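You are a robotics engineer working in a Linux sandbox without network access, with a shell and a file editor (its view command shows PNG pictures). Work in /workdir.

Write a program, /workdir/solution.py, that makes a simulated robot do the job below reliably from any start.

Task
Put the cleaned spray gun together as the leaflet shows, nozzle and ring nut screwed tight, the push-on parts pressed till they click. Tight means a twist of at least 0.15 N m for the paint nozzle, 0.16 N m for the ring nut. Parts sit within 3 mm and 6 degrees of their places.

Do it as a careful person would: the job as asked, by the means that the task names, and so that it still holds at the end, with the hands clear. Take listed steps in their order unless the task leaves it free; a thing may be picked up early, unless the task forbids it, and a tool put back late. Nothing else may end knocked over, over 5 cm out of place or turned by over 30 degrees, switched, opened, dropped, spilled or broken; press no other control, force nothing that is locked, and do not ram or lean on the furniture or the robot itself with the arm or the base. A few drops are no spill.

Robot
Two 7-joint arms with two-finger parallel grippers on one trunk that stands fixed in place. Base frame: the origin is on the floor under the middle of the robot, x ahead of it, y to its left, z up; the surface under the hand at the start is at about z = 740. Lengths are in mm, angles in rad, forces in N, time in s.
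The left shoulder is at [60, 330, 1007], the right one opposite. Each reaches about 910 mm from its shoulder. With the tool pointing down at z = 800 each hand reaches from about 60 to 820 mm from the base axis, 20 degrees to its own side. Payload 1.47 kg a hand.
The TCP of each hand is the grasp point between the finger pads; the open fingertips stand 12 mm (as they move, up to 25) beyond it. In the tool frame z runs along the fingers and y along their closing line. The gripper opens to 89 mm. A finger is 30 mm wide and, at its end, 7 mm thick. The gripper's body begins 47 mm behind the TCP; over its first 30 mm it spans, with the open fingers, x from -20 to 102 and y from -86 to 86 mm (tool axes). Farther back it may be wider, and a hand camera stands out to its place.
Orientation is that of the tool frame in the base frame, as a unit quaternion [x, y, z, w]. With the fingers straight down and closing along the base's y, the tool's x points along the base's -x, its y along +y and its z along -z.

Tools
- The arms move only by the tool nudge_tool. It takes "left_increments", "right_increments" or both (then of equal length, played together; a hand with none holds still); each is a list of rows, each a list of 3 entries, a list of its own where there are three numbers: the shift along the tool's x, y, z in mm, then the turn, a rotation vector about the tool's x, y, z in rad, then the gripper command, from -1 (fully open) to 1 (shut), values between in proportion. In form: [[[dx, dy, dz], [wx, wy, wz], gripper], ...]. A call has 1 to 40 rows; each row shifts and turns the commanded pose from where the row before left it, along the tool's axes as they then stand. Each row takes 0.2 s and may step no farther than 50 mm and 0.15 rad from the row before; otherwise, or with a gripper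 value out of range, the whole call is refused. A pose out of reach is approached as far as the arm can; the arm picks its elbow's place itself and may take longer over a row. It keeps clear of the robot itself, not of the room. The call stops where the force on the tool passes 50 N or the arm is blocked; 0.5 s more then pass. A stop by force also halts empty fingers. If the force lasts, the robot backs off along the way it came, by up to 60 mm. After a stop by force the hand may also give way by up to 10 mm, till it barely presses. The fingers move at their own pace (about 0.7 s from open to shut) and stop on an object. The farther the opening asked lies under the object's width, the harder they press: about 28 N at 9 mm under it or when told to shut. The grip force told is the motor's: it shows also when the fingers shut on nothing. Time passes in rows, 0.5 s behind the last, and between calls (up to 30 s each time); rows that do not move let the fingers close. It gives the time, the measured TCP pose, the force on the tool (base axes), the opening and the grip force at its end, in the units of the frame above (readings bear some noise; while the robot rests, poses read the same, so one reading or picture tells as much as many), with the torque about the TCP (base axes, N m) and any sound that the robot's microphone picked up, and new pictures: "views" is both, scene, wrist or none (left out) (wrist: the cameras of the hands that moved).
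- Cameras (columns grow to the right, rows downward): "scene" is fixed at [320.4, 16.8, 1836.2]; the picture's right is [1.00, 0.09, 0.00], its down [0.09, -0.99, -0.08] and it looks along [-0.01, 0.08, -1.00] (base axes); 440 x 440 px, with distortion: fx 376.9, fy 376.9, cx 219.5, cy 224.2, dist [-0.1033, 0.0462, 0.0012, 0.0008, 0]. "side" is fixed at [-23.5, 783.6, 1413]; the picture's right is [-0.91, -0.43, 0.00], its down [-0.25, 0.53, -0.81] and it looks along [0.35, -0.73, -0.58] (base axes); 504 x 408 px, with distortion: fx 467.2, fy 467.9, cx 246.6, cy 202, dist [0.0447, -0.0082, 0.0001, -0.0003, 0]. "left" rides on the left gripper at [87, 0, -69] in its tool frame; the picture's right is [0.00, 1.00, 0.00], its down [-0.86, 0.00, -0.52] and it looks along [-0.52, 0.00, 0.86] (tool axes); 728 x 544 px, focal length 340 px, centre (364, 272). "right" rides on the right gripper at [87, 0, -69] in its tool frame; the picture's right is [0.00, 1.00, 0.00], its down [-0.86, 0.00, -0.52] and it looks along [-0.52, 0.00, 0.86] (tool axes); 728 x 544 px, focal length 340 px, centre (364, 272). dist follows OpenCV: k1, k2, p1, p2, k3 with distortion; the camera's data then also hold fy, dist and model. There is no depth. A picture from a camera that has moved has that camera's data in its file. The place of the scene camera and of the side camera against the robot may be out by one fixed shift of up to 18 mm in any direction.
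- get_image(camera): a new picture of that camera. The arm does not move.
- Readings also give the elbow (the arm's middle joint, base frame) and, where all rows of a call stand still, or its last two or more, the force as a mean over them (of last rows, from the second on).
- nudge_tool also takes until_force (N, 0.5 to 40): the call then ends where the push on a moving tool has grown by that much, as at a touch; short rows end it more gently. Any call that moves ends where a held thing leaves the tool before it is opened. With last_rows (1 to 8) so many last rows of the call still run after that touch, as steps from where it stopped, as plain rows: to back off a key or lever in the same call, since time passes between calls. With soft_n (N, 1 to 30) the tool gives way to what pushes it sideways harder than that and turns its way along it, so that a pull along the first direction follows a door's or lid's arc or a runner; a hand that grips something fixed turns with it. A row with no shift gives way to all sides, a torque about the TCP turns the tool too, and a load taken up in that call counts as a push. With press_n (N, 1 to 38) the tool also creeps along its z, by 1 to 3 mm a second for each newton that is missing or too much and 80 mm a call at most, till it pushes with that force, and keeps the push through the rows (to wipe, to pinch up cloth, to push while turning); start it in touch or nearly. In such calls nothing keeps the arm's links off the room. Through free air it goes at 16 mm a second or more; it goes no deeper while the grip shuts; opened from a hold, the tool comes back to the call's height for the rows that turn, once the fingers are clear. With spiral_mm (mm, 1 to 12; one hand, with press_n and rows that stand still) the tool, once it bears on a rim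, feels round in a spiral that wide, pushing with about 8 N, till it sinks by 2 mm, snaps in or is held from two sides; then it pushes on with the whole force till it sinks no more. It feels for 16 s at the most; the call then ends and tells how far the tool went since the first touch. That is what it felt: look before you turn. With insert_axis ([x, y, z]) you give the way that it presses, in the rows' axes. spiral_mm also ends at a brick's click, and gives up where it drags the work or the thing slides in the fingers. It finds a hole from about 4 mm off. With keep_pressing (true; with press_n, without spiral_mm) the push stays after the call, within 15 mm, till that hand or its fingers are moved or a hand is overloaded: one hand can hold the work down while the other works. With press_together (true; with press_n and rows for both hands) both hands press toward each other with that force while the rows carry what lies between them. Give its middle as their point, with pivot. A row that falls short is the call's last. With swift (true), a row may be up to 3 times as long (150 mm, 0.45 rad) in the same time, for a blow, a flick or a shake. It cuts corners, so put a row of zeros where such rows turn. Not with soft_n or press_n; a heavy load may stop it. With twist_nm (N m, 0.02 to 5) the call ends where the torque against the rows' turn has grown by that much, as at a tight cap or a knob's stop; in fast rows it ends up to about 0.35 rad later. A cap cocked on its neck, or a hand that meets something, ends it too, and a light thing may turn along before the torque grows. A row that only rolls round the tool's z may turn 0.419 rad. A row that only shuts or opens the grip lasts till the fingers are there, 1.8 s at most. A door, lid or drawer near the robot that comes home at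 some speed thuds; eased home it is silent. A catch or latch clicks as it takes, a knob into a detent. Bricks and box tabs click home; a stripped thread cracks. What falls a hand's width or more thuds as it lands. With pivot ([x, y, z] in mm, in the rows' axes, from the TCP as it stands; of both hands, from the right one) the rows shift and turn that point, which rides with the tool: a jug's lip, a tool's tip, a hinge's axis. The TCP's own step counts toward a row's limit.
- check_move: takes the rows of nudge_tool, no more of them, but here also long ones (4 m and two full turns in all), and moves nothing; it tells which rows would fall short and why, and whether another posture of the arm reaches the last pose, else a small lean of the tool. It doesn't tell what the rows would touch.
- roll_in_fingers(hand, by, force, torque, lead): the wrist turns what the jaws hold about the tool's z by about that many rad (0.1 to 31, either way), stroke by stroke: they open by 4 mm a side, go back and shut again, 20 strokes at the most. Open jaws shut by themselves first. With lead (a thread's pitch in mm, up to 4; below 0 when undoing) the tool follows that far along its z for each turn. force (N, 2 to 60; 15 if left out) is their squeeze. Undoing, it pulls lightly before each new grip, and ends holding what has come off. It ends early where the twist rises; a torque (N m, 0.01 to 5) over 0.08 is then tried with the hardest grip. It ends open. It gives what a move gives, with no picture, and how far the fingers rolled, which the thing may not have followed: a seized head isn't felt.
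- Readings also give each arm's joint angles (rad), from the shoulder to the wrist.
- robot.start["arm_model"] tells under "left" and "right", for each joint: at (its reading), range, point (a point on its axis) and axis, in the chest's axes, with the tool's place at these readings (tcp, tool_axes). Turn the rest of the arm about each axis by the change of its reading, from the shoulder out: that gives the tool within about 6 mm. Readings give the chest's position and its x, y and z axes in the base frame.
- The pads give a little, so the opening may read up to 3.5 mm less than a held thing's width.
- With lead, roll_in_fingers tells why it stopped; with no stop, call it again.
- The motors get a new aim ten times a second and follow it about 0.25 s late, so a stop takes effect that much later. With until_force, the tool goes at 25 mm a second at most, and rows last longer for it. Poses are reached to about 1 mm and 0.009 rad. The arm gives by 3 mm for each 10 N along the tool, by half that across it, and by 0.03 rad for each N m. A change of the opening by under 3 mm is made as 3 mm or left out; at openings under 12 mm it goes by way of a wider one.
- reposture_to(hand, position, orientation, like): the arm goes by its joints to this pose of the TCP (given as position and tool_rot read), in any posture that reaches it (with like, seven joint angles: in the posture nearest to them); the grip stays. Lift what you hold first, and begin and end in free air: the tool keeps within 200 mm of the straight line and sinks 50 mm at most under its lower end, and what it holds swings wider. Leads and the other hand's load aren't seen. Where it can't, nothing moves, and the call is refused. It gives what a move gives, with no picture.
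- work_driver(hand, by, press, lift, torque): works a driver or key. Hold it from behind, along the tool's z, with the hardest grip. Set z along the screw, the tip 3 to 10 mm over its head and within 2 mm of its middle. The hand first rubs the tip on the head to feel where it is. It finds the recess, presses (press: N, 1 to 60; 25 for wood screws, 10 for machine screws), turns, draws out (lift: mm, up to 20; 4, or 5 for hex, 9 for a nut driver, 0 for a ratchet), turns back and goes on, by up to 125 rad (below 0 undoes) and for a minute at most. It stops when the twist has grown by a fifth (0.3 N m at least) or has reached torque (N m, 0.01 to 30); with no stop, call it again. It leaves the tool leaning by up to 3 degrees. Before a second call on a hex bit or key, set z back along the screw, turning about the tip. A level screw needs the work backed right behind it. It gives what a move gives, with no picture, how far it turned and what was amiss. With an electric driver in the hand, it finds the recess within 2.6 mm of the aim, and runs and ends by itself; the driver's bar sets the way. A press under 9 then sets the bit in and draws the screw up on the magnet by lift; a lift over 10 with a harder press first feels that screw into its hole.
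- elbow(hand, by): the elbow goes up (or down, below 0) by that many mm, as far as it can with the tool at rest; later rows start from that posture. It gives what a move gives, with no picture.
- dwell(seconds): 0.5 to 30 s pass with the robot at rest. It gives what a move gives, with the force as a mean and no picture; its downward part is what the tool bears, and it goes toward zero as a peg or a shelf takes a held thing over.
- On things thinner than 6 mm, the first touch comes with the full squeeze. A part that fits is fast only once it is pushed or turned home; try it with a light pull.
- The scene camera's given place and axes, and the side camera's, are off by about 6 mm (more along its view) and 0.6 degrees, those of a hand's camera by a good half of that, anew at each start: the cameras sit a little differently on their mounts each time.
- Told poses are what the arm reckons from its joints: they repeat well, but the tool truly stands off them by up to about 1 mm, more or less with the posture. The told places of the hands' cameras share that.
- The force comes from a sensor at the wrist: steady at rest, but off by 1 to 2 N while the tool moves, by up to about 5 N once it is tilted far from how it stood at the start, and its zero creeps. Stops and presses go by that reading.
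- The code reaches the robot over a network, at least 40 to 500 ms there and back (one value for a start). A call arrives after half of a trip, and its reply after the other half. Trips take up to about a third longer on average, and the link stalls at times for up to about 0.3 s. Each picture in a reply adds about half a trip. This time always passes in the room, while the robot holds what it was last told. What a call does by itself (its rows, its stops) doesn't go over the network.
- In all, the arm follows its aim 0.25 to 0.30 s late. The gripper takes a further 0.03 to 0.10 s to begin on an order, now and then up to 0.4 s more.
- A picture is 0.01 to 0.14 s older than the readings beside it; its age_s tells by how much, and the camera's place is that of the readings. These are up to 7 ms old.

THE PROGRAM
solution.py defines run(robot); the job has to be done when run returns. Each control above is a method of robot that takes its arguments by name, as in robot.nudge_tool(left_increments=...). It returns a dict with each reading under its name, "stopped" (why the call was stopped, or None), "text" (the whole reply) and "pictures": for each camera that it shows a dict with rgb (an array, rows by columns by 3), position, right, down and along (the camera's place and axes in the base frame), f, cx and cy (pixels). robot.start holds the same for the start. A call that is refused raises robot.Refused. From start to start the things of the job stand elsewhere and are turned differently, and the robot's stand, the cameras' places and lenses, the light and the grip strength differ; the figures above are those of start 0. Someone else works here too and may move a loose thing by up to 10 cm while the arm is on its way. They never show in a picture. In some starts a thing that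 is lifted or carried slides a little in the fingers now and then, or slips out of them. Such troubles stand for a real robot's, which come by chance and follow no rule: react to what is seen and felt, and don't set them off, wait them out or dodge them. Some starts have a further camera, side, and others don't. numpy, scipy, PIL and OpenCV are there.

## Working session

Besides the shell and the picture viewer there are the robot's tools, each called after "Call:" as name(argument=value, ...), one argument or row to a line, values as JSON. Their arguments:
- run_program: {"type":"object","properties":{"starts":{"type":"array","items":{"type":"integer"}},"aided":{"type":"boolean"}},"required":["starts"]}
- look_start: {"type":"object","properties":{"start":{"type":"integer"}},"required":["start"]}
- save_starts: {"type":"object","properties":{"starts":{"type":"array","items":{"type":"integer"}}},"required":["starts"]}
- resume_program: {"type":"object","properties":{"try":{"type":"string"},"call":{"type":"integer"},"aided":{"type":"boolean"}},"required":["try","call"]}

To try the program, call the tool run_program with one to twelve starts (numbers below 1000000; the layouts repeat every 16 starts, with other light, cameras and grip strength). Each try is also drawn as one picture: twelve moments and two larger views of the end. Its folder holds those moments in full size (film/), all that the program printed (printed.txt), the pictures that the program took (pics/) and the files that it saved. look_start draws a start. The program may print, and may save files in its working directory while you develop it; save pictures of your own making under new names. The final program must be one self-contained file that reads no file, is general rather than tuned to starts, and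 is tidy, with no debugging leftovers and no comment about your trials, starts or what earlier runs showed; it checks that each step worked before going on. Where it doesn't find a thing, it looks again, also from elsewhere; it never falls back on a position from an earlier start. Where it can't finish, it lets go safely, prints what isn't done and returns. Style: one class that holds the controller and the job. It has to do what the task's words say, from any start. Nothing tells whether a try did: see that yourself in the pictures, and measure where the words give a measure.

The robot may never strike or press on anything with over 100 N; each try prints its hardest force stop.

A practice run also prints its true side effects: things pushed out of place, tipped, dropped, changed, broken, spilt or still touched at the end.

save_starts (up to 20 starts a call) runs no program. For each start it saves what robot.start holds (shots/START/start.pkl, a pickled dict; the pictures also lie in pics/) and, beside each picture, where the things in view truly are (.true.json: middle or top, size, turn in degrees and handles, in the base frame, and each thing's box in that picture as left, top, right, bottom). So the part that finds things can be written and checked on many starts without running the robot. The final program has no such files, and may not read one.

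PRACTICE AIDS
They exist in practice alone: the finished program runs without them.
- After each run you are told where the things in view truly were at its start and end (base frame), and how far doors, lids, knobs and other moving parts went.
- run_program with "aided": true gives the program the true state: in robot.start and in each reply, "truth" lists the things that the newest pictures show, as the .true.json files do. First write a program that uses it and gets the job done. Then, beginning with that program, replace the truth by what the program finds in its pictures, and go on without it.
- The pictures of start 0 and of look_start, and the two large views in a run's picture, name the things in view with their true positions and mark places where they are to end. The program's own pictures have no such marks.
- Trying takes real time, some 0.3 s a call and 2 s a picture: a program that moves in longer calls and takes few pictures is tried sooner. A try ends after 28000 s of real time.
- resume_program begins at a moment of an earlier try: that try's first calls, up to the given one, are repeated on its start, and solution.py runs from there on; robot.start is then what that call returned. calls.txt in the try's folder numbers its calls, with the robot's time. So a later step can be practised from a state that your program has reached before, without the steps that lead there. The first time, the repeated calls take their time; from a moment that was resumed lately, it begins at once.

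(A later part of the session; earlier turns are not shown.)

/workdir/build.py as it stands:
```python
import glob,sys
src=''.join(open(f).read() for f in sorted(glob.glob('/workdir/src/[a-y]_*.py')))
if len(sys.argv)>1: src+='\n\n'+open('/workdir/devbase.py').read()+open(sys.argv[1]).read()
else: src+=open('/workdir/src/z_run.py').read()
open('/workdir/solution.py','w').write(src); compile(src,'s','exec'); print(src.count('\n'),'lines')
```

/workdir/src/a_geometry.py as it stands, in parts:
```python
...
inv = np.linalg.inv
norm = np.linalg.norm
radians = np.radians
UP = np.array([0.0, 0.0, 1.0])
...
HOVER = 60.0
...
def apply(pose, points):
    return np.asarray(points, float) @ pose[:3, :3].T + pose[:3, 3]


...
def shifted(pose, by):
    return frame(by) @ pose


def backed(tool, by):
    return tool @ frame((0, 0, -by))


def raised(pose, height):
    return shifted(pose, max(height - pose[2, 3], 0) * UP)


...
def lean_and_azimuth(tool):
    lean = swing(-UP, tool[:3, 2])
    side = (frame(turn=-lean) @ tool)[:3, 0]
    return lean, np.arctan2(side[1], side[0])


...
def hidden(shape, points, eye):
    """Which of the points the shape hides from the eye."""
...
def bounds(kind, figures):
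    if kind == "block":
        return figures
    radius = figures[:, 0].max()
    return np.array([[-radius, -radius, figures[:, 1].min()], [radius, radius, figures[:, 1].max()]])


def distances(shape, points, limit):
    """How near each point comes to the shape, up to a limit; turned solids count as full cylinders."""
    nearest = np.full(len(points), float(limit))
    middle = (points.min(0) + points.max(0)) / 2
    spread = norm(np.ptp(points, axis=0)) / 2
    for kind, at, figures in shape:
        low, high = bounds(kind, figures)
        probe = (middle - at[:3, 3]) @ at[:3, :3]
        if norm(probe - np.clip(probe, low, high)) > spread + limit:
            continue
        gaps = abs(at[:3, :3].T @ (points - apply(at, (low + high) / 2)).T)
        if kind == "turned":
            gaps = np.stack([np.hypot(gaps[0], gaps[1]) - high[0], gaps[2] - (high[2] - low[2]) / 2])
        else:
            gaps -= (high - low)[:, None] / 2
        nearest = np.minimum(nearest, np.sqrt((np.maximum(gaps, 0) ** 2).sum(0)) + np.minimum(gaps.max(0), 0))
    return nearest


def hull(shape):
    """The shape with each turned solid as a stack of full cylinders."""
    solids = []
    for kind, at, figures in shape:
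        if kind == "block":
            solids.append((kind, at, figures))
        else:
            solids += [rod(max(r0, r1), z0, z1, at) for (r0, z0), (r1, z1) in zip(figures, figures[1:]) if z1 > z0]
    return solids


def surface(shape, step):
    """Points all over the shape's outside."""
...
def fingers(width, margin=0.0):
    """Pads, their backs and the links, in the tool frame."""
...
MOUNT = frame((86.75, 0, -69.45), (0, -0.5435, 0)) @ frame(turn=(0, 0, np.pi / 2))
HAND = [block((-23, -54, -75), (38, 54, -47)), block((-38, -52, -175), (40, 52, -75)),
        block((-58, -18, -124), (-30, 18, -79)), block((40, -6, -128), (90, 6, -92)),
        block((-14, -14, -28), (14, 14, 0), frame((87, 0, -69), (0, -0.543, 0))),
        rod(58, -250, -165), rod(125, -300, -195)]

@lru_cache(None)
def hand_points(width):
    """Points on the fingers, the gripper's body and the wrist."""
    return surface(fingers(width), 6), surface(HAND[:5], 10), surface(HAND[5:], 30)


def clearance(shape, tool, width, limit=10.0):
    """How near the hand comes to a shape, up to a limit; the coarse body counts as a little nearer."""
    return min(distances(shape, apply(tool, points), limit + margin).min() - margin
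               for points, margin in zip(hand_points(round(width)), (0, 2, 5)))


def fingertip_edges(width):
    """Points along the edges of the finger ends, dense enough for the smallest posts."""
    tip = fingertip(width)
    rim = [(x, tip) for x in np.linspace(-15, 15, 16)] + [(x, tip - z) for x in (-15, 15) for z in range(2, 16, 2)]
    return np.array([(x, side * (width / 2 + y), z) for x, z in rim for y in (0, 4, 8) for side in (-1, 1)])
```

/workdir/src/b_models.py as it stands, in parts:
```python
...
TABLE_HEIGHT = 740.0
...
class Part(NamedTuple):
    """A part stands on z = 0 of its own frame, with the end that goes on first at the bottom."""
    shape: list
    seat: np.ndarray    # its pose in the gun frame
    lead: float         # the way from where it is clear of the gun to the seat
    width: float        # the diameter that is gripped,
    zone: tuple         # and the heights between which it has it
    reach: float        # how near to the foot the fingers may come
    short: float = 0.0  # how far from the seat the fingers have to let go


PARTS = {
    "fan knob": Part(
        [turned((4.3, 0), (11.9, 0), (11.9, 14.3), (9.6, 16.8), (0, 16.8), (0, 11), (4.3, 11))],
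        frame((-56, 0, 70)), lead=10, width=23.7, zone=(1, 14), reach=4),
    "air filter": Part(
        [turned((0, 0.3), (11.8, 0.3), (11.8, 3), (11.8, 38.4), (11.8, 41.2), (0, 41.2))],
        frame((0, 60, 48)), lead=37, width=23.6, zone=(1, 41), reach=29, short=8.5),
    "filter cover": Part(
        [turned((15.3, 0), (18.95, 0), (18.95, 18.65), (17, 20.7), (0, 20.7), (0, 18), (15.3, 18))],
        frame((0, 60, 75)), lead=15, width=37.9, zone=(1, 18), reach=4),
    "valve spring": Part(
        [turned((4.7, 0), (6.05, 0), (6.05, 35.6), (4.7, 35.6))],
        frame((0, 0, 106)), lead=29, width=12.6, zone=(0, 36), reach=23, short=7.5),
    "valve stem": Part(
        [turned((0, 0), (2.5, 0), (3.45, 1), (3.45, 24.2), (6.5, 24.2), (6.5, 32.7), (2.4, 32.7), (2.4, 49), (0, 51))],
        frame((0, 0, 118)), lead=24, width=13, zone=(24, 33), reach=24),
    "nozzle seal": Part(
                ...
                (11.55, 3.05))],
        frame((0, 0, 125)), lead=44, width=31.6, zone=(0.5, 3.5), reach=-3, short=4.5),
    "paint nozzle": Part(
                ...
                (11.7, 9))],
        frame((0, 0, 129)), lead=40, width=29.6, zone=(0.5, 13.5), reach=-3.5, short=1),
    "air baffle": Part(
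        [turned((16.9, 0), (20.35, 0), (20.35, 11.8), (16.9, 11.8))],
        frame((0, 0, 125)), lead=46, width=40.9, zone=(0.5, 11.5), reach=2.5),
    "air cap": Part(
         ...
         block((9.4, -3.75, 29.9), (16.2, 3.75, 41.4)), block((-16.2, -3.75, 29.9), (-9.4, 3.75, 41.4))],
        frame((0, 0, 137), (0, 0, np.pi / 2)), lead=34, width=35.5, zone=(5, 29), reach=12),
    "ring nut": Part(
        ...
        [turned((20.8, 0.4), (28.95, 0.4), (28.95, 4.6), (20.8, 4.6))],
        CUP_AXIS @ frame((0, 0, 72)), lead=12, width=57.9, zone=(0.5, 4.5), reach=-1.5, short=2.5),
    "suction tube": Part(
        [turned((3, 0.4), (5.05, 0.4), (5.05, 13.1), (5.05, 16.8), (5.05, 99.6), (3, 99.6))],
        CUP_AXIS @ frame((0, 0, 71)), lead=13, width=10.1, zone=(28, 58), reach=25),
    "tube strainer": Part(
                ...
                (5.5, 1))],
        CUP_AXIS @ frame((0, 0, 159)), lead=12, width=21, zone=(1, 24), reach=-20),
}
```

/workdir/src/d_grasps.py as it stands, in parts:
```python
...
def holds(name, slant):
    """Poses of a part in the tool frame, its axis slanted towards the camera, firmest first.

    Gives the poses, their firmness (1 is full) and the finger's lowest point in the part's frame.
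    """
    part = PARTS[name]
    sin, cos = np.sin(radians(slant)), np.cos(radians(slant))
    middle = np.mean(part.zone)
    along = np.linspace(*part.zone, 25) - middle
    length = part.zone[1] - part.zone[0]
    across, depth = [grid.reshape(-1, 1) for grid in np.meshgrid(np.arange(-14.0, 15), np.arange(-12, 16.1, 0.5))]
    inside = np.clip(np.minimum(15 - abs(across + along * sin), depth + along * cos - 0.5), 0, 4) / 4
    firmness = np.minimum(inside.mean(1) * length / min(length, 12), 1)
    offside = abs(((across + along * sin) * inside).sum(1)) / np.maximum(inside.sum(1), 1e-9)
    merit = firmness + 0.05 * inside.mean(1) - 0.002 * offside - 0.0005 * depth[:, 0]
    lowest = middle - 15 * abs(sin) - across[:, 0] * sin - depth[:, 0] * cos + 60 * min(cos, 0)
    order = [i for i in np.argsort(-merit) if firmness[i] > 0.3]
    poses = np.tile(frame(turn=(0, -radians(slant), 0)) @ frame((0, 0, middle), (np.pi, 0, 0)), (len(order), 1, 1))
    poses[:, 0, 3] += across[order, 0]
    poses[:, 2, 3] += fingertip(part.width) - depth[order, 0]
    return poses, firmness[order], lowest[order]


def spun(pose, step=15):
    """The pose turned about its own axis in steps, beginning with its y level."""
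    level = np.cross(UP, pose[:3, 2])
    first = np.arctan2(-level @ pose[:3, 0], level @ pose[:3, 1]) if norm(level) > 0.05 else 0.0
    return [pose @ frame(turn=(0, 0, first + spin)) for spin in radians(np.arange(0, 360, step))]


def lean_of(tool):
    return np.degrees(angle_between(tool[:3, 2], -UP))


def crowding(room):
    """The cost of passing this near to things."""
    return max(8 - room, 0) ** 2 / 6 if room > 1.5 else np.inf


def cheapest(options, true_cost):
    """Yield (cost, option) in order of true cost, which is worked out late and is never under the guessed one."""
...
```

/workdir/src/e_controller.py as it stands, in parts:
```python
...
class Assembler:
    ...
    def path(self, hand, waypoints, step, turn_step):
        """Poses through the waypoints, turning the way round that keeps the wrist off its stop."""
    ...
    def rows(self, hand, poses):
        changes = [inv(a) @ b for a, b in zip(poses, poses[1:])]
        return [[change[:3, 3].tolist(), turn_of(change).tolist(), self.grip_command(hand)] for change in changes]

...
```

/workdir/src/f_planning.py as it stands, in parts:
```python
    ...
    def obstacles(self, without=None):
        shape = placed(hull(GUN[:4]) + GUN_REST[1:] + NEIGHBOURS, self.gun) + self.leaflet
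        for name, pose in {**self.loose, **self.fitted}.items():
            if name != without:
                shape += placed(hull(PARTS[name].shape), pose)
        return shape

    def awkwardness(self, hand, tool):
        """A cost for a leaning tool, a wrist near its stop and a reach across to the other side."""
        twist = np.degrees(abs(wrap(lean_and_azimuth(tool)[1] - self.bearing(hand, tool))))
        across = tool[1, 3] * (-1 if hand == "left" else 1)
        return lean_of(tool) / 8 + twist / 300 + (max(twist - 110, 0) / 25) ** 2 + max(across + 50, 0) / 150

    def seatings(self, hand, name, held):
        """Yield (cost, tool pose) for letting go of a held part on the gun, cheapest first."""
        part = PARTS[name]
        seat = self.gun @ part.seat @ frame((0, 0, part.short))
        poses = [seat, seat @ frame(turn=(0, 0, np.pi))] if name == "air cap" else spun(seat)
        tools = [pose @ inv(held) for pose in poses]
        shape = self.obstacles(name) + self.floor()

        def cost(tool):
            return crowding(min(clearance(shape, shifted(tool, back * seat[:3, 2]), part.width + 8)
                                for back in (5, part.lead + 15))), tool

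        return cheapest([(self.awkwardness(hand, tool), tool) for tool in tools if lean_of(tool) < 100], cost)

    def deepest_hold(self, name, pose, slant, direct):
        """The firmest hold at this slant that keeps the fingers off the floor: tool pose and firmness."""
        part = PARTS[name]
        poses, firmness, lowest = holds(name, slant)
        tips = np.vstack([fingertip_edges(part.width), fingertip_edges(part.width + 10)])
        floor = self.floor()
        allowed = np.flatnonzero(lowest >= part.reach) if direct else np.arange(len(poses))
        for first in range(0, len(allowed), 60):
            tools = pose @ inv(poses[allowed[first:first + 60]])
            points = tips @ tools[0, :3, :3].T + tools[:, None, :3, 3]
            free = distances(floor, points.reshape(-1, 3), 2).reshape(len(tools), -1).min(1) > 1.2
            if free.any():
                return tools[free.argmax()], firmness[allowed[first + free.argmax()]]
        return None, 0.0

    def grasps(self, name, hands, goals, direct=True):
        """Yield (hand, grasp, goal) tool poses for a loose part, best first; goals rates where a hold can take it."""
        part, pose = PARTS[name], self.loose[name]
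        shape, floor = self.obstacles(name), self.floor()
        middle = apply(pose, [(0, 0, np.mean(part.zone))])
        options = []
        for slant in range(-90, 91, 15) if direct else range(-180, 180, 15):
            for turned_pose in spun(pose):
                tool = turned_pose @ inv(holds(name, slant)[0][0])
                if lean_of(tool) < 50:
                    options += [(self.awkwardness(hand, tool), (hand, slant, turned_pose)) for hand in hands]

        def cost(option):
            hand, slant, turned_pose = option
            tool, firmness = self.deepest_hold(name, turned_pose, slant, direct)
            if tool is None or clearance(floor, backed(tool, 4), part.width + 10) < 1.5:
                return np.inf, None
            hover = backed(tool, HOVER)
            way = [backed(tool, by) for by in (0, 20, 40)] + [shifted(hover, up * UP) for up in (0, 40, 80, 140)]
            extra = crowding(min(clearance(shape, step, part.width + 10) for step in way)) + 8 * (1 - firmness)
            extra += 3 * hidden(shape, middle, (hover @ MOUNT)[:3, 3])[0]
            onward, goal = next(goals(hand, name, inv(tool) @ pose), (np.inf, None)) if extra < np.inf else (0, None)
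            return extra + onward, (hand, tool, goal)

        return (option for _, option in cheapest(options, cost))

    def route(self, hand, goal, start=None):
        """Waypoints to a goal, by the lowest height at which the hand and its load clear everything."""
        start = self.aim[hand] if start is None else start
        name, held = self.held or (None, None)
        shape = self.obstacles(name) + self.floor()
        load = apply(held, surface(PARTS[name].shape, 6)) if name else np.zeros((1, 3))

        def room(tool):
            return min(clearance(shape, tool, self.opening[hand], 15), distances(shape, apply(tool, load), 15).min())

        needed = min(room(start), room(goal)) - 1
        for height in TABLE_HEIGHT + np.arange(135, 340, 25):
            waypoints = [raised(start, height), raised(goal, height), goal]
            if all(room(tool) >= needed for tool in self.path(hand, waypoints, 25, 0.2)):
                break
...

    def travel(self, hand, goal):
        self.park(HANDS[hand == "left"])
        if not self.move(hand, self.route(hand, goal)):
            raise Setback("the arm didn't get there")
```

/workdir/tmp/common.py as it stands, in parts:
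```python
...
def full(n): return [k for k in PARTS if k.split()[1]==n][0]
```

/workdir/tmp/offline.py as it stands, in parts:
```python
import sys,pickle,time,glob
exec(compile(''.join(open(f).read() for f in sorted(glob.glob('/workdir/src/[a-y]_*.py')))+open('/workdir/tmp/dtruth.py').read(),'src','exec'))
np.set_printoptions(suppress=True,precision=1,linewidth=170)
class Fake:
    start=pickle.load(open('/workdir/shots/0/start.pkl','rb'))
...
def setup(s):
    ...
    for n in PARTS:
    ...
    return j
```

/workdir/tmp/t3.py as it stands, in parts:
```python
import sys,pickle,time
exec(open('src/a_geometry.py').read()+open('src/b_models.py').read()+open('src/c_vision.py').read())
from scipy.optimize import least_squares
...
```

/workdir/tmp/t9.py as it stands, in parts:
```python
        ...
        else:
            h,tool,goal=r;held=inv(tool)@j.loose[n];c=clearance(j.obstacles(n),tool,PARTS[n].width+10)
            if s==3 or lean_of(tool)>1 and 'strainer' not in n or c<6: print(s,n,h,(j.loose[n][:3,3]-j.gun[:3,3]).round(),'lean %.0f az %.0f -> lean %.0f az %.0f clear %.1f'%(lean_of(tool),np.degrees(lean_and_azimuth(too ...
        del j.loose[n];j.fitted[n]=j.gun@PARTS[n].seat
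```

```bash
cd /workdir; python3 - <<'E'
s=open('src/a_geometry.py').read()
a=s.index('def distances(');b=s.index('def hull(')
s=s[:a]+'''def packed(shape):
    """A shape as arrays for quick distances: axes, middles, half sizes, roundness and half extents."""
    limits = np.array([bounds(kind, figures) for kind, _, figures in shape])
    poses = np.array([at for _, at, _ in shape])
    axes, halves = poses[:, :3, :3], (limits[:, 1] - limits[:, 0]) / 2
    return (axes, np.einsum("nij,nj->ni", axes, limits.mean(1)) + poses[:, :3, 3], halves,
            [kind == "turned" for kind, _, _ in shape], np.einsum("nij,nj->ni", abs(axes), halves))


def distances(solids, points, limit):
    """How near each point comes to packed solids, up to a limit; turned ones count as full cylinders."""
    axes, middles, halves, rounded, extents = solids
    points = np.ascontiguousarray(points.T)
    low, high = points.min(1) - limit, points.max(1) + limit
    nearest = np.full(points.shape[1], float(limit))
    for i in np.flatnonzero(((middles + extents > low) & (middles - extents < high)).all(1)):
        gaps = abs(axes[i].T @ (points - middles[i][:, None]))
        if rounded[i]:
            gaps[1] = np.sqrt(gaps[0] ** 2 + gaps[1] ** 2)
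        gaps = (gaps - halves[i][:, None])[int(rounded[i]):]
        nearest = np.minimum(nearest, np.sqrt((np.maximum(gaps, 0) ** 2).sum(0)) + np.minimum(gaps.max(0), 0))
    return nearest


'''+s[b:]
a=s.index('@lru_cache(None)\ndef hand_points');b=s.index('def fingertip_edges')
s=s[:a]+'''@lru_cache(None)
def hand_points(width):
    """Points on the fingers, their links, the gripper's body and the wrist, each with a margin for its coarseness."""
    return ((surface(fingers(width)[:4], 6), 0), (surface(fingers(width)[4:], 8), 1),
            (surface(HAND[:5], 11), 2), (surface(HAND[5:], 30), 5))


def clearance(solids, tools, width, limit=8.0):
    """How near the hand comes to packed solids at any of the poses, up to a limit."""
    for tool in tools:
        for points, margin in hand_points(round(width)):
            limit = min(limit, distances(solids, apply(tool, points), limit + margin).min() - margin)
            if limit < 0:
                return limit
    return limit


'''+s[b:]
open('src/a_geometry.py','w').write(s)
s=open('src/f_planning.py').read()
s=s.replace('''        shape = self.obstacles(name) + self.floor()

        def cost(tool):
            return crowding(min(clearance(shape, shifted(tool, back * seat[:3, 2]), part.width + 8)
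                                for back in (5, part.lead + 15))), tool
''','''        solids = packed(self.obstacles(name) + self.floor())

        def cost(tool):
            way = [shifted(tool, back * seat[:3, 2]) for back in (5, part.lead + 15)]
            return crowding(clearance(solids, way, part.width + 8)), tool
''')
a=s.index('    def deepest_hold');b=s.index('    def travel')
s=s[:a]+'''    def grasps(self, name, hands, goals, direct=True):
        """Yield (hand, grasp, goal) tool poses for a loose part, best first; goals rates where a hold can take it."""
        part, pose = PARTS[name], self.loose[name]
        shape = self.obstacles(name)
        solids, floor = packed(shape), packed(self.floor())
        middle = apply(pose, [(0, 0, np.mean(part.zone))])

        @lru_cache(None)
        def onward(hand, slant, index):
            return next(goals(hand, name, holds(name, slant)[0][index]), (np.inf, None))

        def cost(option):
            hand, slant, turned_pose = option
            index = firmest_hold(name, turned_pose, slant, floor, direct)
            if index is None:
                return np.inf, None
            tool = turned_pose @ inv(holds(name, slant)[0][index])
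            hover = backed(tool, HOVER)
            way = [backed(tool, by) for by in (0, 20, 40)] + [shifted(hover, up * UP) for up in (0, 40, 80, 140)]
            extra = crowding(clearance(solids, way, part.width + 10))
            if extra == np.inf or clearance(floor, [backed(tool, 4)], part.width + 10) < 1:
                return np.inf, None
            extra += 8 * (1 - holds(name, slant)[1][index]) + 3 * hidden(shape, middle, (hover @ MOUNT)[:3, 3])[0]
            return extra + onward(hand, slant, index)[0], (hand, tool, onward(hand, slant, index)[1])

        options = []
        for slant in range(-90, 91, 15) if direct else range(-180, 180, 15):
            for turned_pose in spun(pose):
                tool = turned_pose @ inv(holds(name, slant)[0][0])
                if lean_of(tool) < 50:
                    options += [(self.awkwardness(hand, tool), (hand, slant, turned_pose)) for hand in hands]
        return (option for _, option in cheapest(options, cost))

    def route(self, hand, goal):
        """Waypoints to a goal, by the lowest height at which the hand and its load clear everything."""
        start = self.aim[hand]
        name, held = self.held or (None, None)
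        solids = packed(self.obstacles(name) + self.floor())
        load = apply(held, surface(PARTS[name].shape, 6)) if name else np.zeros((1, 3))

        def room(tool):
            return clearance(solids, [tool], self.opening[hand], distances(solids, apply(tool, load), 15).min())

        needed = min(room(start), room(goal)) - 1
        for height in TABLE_HEIGHT + np.arange(135, 340, 25):
            waypoints = [raised(start, height), raised(goal, height), goal]
            if all(room(tool) >= needed for tool in self.path(hand, waypoints, 25, 0.2)):
                break
        return waypoints

'''+s[b:]
open('src/f_planning.py','w').write(s)
s=open('src/d_grasps.py').read()
s=s.replace('''def spun(''','''def firmest_hold(name, pose, slant, floor, direct):
    """Which of the holds is the firmest that keeps the fingers off the floor and, if direct, off the gun."""
    part = PARTS[name]
    poses, _, lowest = holds(name, slant)
    allowed = np.flatnonzero(lowest >= part.reach) if direct else np.arange(len(poses))
    tips = np.vstack([fingertip_edges(part.width), fingertip_edges(part.width + 10)])
    tools = pose @ inv(poses[allowed])
    while len(allowed):
        gaps = distances(floor, apply(tools[0], tips), 2)
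        if gaps.min() > 1.2:
            return allowed[0]
        still = distances(floor, apply(tools[0], tips[gaps.argmin()]) + tools[:, :3, 3] - tools[0, :3, 3], 2) > 1.2
        still[0] = False
        allowed, tools = allowed[still], tools[still]
    return None


def spun(''')
open('src/d_grasps.py','w').write(s)
E
sed -i 's/c=clearance(j.obstacles(n),tool,/c=clearance(packed(j.obstacles(n)),[tool],/' tmp/t9.py; timeout 500 python3 -u tmp/t9.py 3 0 1 2 4 5 6 7 8 9 10 11 12 13 14 15 | tr -s ' ' | grep -v 'nozzle.*lean 45 az.*lean 45.*clear 8.0'
```

```text
3 fan knob NONE [59. 27. -0.5] 0.4
3 air filter left [ 86. 241. 6.] lean 0 az -9 -> lean 0 az -45 clear 8.0 [ 0. 0. 53.9] 0.4
3 filter cover left [-144. 397. -0.] lean 0 az 12 -> lean 0 az -60 clear 8.0 [ 0. 0. 28.1] 0.3
3 valve spring left [ -2. 251. 6.] lean 0 az -9 -> lean 0 az -45 clear 8.0 [ 0. 0. 47.9] 0.3
3 valve stem left [ 1. 139. 6.] lean 0 az -55 -> lean 0 az -45 clear 8.0 [ 0. -0. 48.9] 0.8
3 nozzle seal left [-150. 280. 15.] lean 0 az -15 -> lean 0 az -45 clear 8.0 [ 0. 0. 21.6] 0.3
3 paint nozzle left [ 25. 378. 14.] lean 15 az -47 -> lean 75 az -45 clear 8.0 [-12.8 0. 21. ] 0.7
3 air baffle right [-113. 53. 0.] lean 0 az 92 -> lean 0 az 30 clear 8.0 [-0. -0. 26.3] 0.9
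3 air cap left [171. 318. 0.] lean 0 az -4 -> lean 0 az -90 clear 8.0 [ 0. 0. 36.3] 0.3
3 ring nut left [-55. 193. 6.] lean 0 az -25 -> lean 0 az -45 clear 8.0 [ 0. 0. 30.] 0.3
3 cup gasket right [ 48. -274. 35.] lean 0 az -90 -> lean 0 az -90 clear 8.0 [-14.5 0. 16.7] 0.2
3 suction tube right [ -61. -220. 23.] lean 0 az -90 -> lean 0 az -90 clear 8.0 [-42. 0. 20.4] 0.1
3 tube strainer NONE [-144. -260. 24.] 0.3
0 paint nozzle left [-192. 2. 14.] lean 15 az -10 -> lean 75 az 60 clear 8.0 [12.8 0. 21. ] 0.8
0 air baffle left [226. 181. 0.] lean 15 az -23 -> lean 15 az -30 clear 8.0 [-12.6 0. 27.1] 1.0
0 tube strainer NONE [-144. -260. 24.] 0.3
1 paint nozzle NONE [ 22.7 -167.8 17.8] 0.1
1 air baffle left [-80. -59. 0.] lean 15 az -164 -> lean 15 az -30 clear 7.5 [12.6 -0. 27.1] 0.9
1 tube strainer NONE [-144. -260. 24.] 0.3
2 tube strainer NONE [-144. -260. 24.] 0.3
4 valve spring left [ 70. -50. 0.] lean 15 az -13 -> lean 15 az -30 clear 8.0 [18.7 0. 47.8] 0.7
4 paint nozzle left [ 86. 367. 14.] lean 15 az -31 -> lean 75 az -30 clear 8.0 [-12.8 0. 21. ] 0.6
4 air baffle NONE [70. 87. 0.] 0.3
4 tube strainer NONE [-144. -260. 24.] 0.3
5 paint nozzle right [-119. -125. 14.] lean 15 az -28 -> lean 75 az 45 clear 8.0 [-12.8 0. 21. ] 0.6
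5 tube strainer NONE [-144. -260. 24.] 0.3
6 valve stem right [-74. -21. 0.] lean 30 az 43 -> lean 30 az 30 clear 2.1 [-26.2 0. 46.6] 0.6
6 paint nozzle right [-69. -86. 14.] lean 15 az -91 -> lean 90 az 15 clear 2.5 [-12. 0. 21.2] 0.2
6 tube strainer NONE [-144. -260. 24.] 0.3
7 fan knob left [-70. -76. -0.] lean 15 az -165 -> lean 15 az -150 clear 8.0 [ 3.9 0. 32.2] 0.8
7 tube strainer NONE [-144. -260. 24.] 0.1
8 valve spring NONE [-56. 32. 0.] 0.2
8 paint nozzle NONE [ -60.6 -136.3 17.8] 0.0
8 tube strainer NONE [-144. -260. 24.] 0.1
9 paint nozzle NONE [-111.3 -32. 14. ] 0.1
9 air baffle NONE [67. 2. 0.] 0.2
9 tube strainer NONE [-144. -260. 24.] 0.1
10 paint nozzle left [-96. 178. 20.] lean 15 az 12 -> lean 75 az -30 clear 8.0 [-12.8 0. 21. ] 0.4
10 tube strainer NONE [-144. -260. 24.] 0.1
11 fan knob left [215. 247. -0.] lean 0 az 58 -> lean 0 az -30 clear 3.5 [ 0. -0. 28.9] 0.5
11 paint nozzle left [-196. -108. 14.] lean 15 az -60 -> lean 75 az -30 clear 8.0 [-12.8 -0. 21. ] 0.5
11 air cap left [-84. -42. 0.] lean 15 az -149 -> lean 15 az -90 clear 8.0 [10.4 0. 38.2] 0.4
11 tube strainer NONE [-144. -260. 24.] 0.2
12 filter cover left [68. 41. -0.] lean 0 az 25 -> lean 0 az -60 clear 4.4 [-6. 0. 28.1] 0.4
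12 paint nozzle left [-25. 237. 20.] lean 15 az -80 -> lean 75 az -30 clear 7.8 [-12.8 0. 21. ] 0.4
12 tube strainer NONE [-144. -260. 24.] 0.2
13 fan knob left [247. 221. -0.] lean 30 az 93 -> lean 30 az -165 clear 8.0 [16.7 0. 28.9] 0.6
13 valve stem right [-63. 59. 0.] lean 0 az 151 -> lean 0 az 30 clear 4.3 [ 0. 0. 48.9] 0.7
13 paint nozzle left [72. 38. 14.] lean 15 az -76 -> lean 90 az -30 clear 2.9 [-12. 0. 20.2] 0.2
13 tube strainer NONE [-144. -260. 24.] 0.2
14 paint nozzle left [101. -90. 14.] lean 15 az -17 -> lean 90 az -165 clear 5.3 [12. -0. 20.2] 0.2
14 tube strainer NONE [-144. -260. 24.] 0.2
15 paint nozzle left [ -5. 243. 20.] lean 15 az 39 -> lean 75 az -30 clear 8.0 [-12.8 0. 21. ] 0.6
15 tube strainer NONE [-144. -260. 24.] 0.2
```

```bash
cd /workdir; cat > tmp/t11.py <<'E'
exec(open('tmp/offline.py').read())
def why(s,n):
    j=setup(s)
    for k in PARTS:
        if k==n: break
        if k in j.loose: del j.loose[k];j.fitted[k]=j.gun@PARTS[k].seat
    part,pose=PARTS[n],j.loose[n];solids,floor=packed(j.obstacles(n)),packed(j.floor());rows=[]
    for slant in range(-90,91,15):
        for tp in spun(pose):
            if lean_of(tp@inv(holds(n,slant)[0][0]))>=50: continue
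            i=firmest_hold(n,tp,slant,floor,True)
            if i is None: continue
            tool=tp@inv(holds(n,slant)[0][i]);hover=backed(tool,HOVER)
            way = [backed(tool, by) for by in (0, 20, 40)] + [shifted(hover, up * UP) for up in (0, 40, 80, 140)]
            rows.append((clearance(solids,way,part.width+10),slant,np.degrees(lean_and_azimuth(tool)[1]),lean_of(tool),holds(n,slant)[1][i],clearance(floor,[backed(tool,4)],part.width+10),next(j.seatings('left',n,holds(n,slant)[0][i]),(np.inf,))[0]))
    print(s,n,len(rows));print(np.array(sorted(rows,reverse=True)[:4]))
for s,n in((3,'fan knob'),(4,'air baffle'),(9,'air baffle'),(3,'tube strainer'),(1,'paint nozzle'),(9,'paint nozzle'),(8,'valve spring')): why(s,n)
E
python3 tmp/t11.py
```

```text
3 fan knob 22
[[ -1.1   0.  -13.    0.    0.6   1.6   0.7]
 [ -2.9 -45.    2.   45.    0.5   5.7   6.6]
 [ -3.1   0.  167.    0.    0.6   1.6   0.6]
 [ -6.   30.   17.   30.    0.4   2.1   4.5]]
4 air baffle 0
[]
9 air baffle 36
[[ -1.7  15.  -10.   15.    0.5   7.7   1.9]
 [ -1.7 -15.  170.   15.    0.5   7.7   1.9]
 [ -2.4  15.  -25.   15.    0.5   1.9   1.9]
 [ -2.4 -15.  155.   15.    0.5   1.9   1.9]]
3 tube strainer 0
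[]
1 paint nozzle 0
[]
9 paint nozzle 12
[[ -1.5  90.  -54.   15.    1.    7.1  13.5]
 [ -1.5 -90.  126.   15.    1.    7.1  13.6]
 [ -3.   75.  -54.   15.    1.    7.9  11.3]
 [ -3.  -75.  126.   15.    1.    7.9  11.4]]
8 valve spring 120
[[   0.4  -30.   123.    30.     0.7    8.     4.7]
 [   0.4   30.   -57.    30.     0.7    8.     4.7]
 [  -0.2   15.  -102.    15.     0.8    8.     2.9]
 [  -0.2  -15.    78.    15.     0.8    8.     2.8]]
```

```bash
cd /workdir; python3 - <<'E'
import re
s=open('src/b_models.py').read()
s=s.replace("    reach: float        # how near to the foot the fingers may come\n","    ledge: tuple        # the height that the fingers must stay over, and how far to each side of the axis\n")
for old,new in [("zone=(1, 14), reach=4","zone=(1, 14), ledge=(2, 4)"),("reach=29,","ledge=(29, 10),"),("zone=(1, 18), reach=4","zone=(1, 18), ledge=(3, 4)"),("reach=23,","ledge=(23, 10),"),("reach=24)","ledge=(24, 2))"),("reach=-3,","ledge=(-3, 14),"),("reach=-3.5, short=1","ledge=(-6, 14), short=3.5"),("reach=2.5","ledge=(1.5, 5)"),("reach=12","ledge=(10, 11)"),("reach=8","ledge=(6, 4)"),("reach=-1.5,","ledge=(-1.5, 14),"),("reach=25","ledge=(25, 30)"),("reach=-20","ledge=(-20, 4)")]:
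    assert old in s,old; s=s.replace(old,new)
open('src/b_models.py','w').write(s)
s=open('src/d_grasps.py').read()
a=s.index('    Gives the poses');b=s.index('    poses = np.tile')
s=s[:a]+'''    Gives the poses, their firmness (1 is full) and whether the fingers stay over the part's ledge.
    """
    part = PARTS[name]
    sin, cos = np.sin(radians(slant)), np.cos(radians(slant))
    middle = np.mean(part.zone)
    along = np.linspace(*part.zone, 25) - middle
    length = part.zone[1] - part.zone[0]
    across, depth = [grid.reshape(-1, 1) for grid in np.meshgrid(np.arange(-18.0, 19), np.arange(-12, 16.1, 0.5))]
    inside = np.clip(np.minimum(15 - abs(across + along * sin), depth + along * cos - 0.5), 0, 3) / 3
    firmness = np.minimum(inside.mean(1) * length / min(length, 9), 1)
    offside = abs(((across + along * sin) * inside).sum(1)) / np.maximum(inside.sum(1), 1e-9)
    merit = firmness + 0.1 * inside.mean(1) - 0.002 * offside - 0.0005 * depth[:, 0]
    x, z = np.array([(x, 0) for x in range(-15, 16)] + [(x, z) for x in (-15, 15) for z in range(1, 60)]).T
    heights, sideways = middle + (x - across) * sin + (z - depth) * cos, (x - across) * cos - (z - depth) * sin
    over = ((heights >= part.ledge[0]) | (abs(sideways) > part.ledge[1])).all(1)
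    order = [i for i in np.argsort(-merit) if firmness[i] > 0.2]
'''+s[b:]
s=s.replace("return poses, firmness[order], lowest[order]","return poses, firmness[order], over[order]").replace("poses, _, lowest = holds","poses, _, over = holds").replace("np.flatnonzero(lowest >= part.reach) if direct else np.arange(len(poses))","np.flatnonzero(over | (not direct))")
s=s.replace('''    level = np.cross(UP, pose[:3, 2])
    first = np.arctan2(-level @ pose[:3, 0], level @ pose[:3, 1]) if norm(level) > 0.05 else 0.0
''','''    level = np.cross(UP, pose[:3, 2]) if abs(pose[2, 2]) < 0.995 else np.array([0.0, 1.0, 0.0])
    first = np.arctan2(-level @ pose[:3, 0], level @ pose[:3, 1])
''')
open('src/d_grasps.py','w').write(s)
s=open('src/f_planning.py').read()
s=s.replace("return lean_of(tool) / 8 + twist","return lean_of(tool) / 12 + (lean_of(tool) / 35) ** 2 + twist")
open('src/f_planning.py','w').write(s)
E
sed -i "s/if s==3 or lean_of(tool)>1 and 'strainer' not in n or c<6/if (s==3 and 'strainer' in n) or lean_of(tool)>1 and 'strainer' not in n or c<6/" tmp/t9.py; timeout 500 python3 -u tmp/t9.py 3 0 1 2 4 5 6 7 8 9 10 11 12 13 14 15 | tr -s ' ' | grep -v 'nozzle.*lean [34][05] az.*lean [46][05].*clear 8.0'
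```

```text
3 fan knob right [59. 27. -0.] lean 15 az -0 -> lean 15 az 135 clear 8.0 [-1.1 0. 31.2] 0.6
3 tube strainer right [-144. -260. 24.] lean 30 az -90 -> lean 30 az -90 clear 8.0 [ 1.2 0. 29.2] 0.5
0 air baffle left [226. 181. 0.] lean 15 az -30 -> lean 15 az -30 clear 8.0 [-12.6 0. 26.1] 0.5
1 paint nozzle NONE [ 22.7 -167.8 17.8] 0.1
1 air baffle left [-80. -59. 0.] lean 15 az -165 -> lean 15 az -30 clear 6.9 [12.6 0. 26.1] 0.7
4 valve spring left [ 70. -50. 0.] lean 15 az -30 -> lean 15 az -30 clear 8.0 [13.7 0. 49.3] 0.3
5 paint nozzle right [-119. -125. 14.] lean 30 az -28 -> lean 60 az 45 clear 5.2 [-9.1 -0. 24.2] 0.8
6 valve stem left [-74. -21. 0.] lean 15 az -150 -> lean 15 az -45 clear 5.0 [ 7.4 0. 49. ] 0.6
6 paint nozzle right [-69. -86. 14.] lean 47 az 95 -> lean 45 az -15 clear 8.0 [-4.1 0. 30.6] 0.2
7 fan knob left [-70. -76. -0.] lean 15 az -165 -> lean 15 az -150 clear 8.0 [ 3.9 0. 29.7] 0.6
8 valve spring right [-56. 32. 0.] lean 45 az 120 -> lean 45 az 30 clear 3.8 [30.7 -0. 42.2] 0.4
8 paint nozzle right [ -61. -136. 18.] lean 24 az 80 -> lean 90 az 75 clear 8.0 [ 9. 0. 22.2] 0.1
9 paint nozzle NONE [-111.3 -32. 14. ] 0.1
9 air baffle left [67. 2. 0.] lean 15 az -0 -> lean 15 az -30 clear 8.0 [ 5.6 -0. 27.6] 0.3
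11 fan knob left [215. 247. -0.] lean 15 az -30 -> lean 15 az -0 clear 8.0 [-12.9 0. 27.7] 0.2
11 air cap left [-84. -42. 0.] lean 15 az -135 -> lean 15 az -90 clear 8.0 [ 5.4 -0. 36.7] 0.2
12 paint nozzle left [-25. 237. 20.] lean 15 az -80 -> lean 75 az -30 clear 8.0 [-9.8 0. 21.5] 0.5
13 fan knob left [247. 221. -0.] lean 30 az 60 -> lean 30 az -165 clear 8.0 [15.8 0. 26.9] 0.4
13 valve stem right [-63. 59. 0.] lean 0 az 150 -> lean 0 az 30 clear 4.5 [-0. 0. 48.9] 0.5
13 paint nozzle left [72. 38. 14.] lean 15 az -76 -> lean 90 az -30 clear 3.4 [-9. 0. 21.2] 0.3
14 paint nozzle left [101. -90. 14.] lean 0 az -17 -> lean 90 az 75 clear 5.6 [ 9. 0. 21.2] 0.3
```

```bash
cd /workdir; python3 build.py tmp/d4.py
```

```text
1061 lines
```

Call:
run_program(
  starts=[3],
  aided=true,
)

```text
start 3: the program ran to its end; ended at 246 s after 179 calls; force stops 0; side effects: none; picture: runs/011_start3/film.png
truly, at the start (base frame, mm): valve spring middle [473.0, 211.0, 764.0], turned 81.0 degrees; valve stem middle [476.0, 99.0, 772.0], turned 140.0 degrees; nozzle seal middle [325.0, 240.0, 757.0], turned -90.0 degrees; air baffle middle [362.0, 13.0, 746.0], turned -118.0 degrees; air cap middle [646.0, 278.0, 761.0], turned 146.0 degrees; air filter middle [561.0, 201.0, 767.0], turned 96.0 degrees; paint nozzle middle [514.0, 323.0, 754.0], turned 43.0 degrees; ring nut middle [420.0, 153.0, 760.0], turned -85.0 degrees; filter cover middle [331.0, 357.0, 750.0], turned 12.0 degrees; fan knob middle [534.0, -13.0, 748.0], turned 62.0 degrees; cup gasket middle [523.0, -317.0, 775.0], turned -180.0 degrees; suction tube middle [414.0, -310.0, 763.0], turned 0.0 degrees; tube strainer middle [331.0, -314.0, 764.0], turned 180.0 degrees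; flow cup middle [510.0, 460.0, 781.0], turned -90.0 degrees; paint sieve middle [410.0, 460.0, 762.0], turned -90.0 degrees; bubble level middle [330.0, 460.0, 759.0], turned -90.0 degrees
truly, at the end (base frame, mm): valve spring middle [475.0, -40.0, 863.0], turned 65.0 degrees; valve stem middle [475.0, -41.0, 882.0], turned 149.0 degrees; nozzle seal middle [327.0, 233.0, 756.0], turned -90.0 degrees; air baffle middle [362.0, 13.0, 746.0], turned -118.0 degrees; air cap middle [646.0, 278.0, 761.0], turned 146.0 degrees; air filter middle [474.0, 20.0, 811.0], turned 60.0 degrees; paint nozzle middle [514.0, 323.0, 754.0], turned 43.0 degrees; ring nut middle [420.0, 153.0, 760.0], turned -85.0 degrees; filter cover middle [475.0, 20.0, 828.0], turned -45.0 degrees; fan knob middle [419.0, -40.0, 820.0], turned -164.0 degrees; cup gasket middle [523.0, -317.0, 775.0], turned -180.0 degrees; suction tube middle [414.0, -310.0, 763.0], turned 0.0 degrees; tube strainer middle [331.0, -314.0, 764.0], turned 180.0 degrees; leaflet middle [747.0, -39.0, 873.0], turned -84.0 degrees
```

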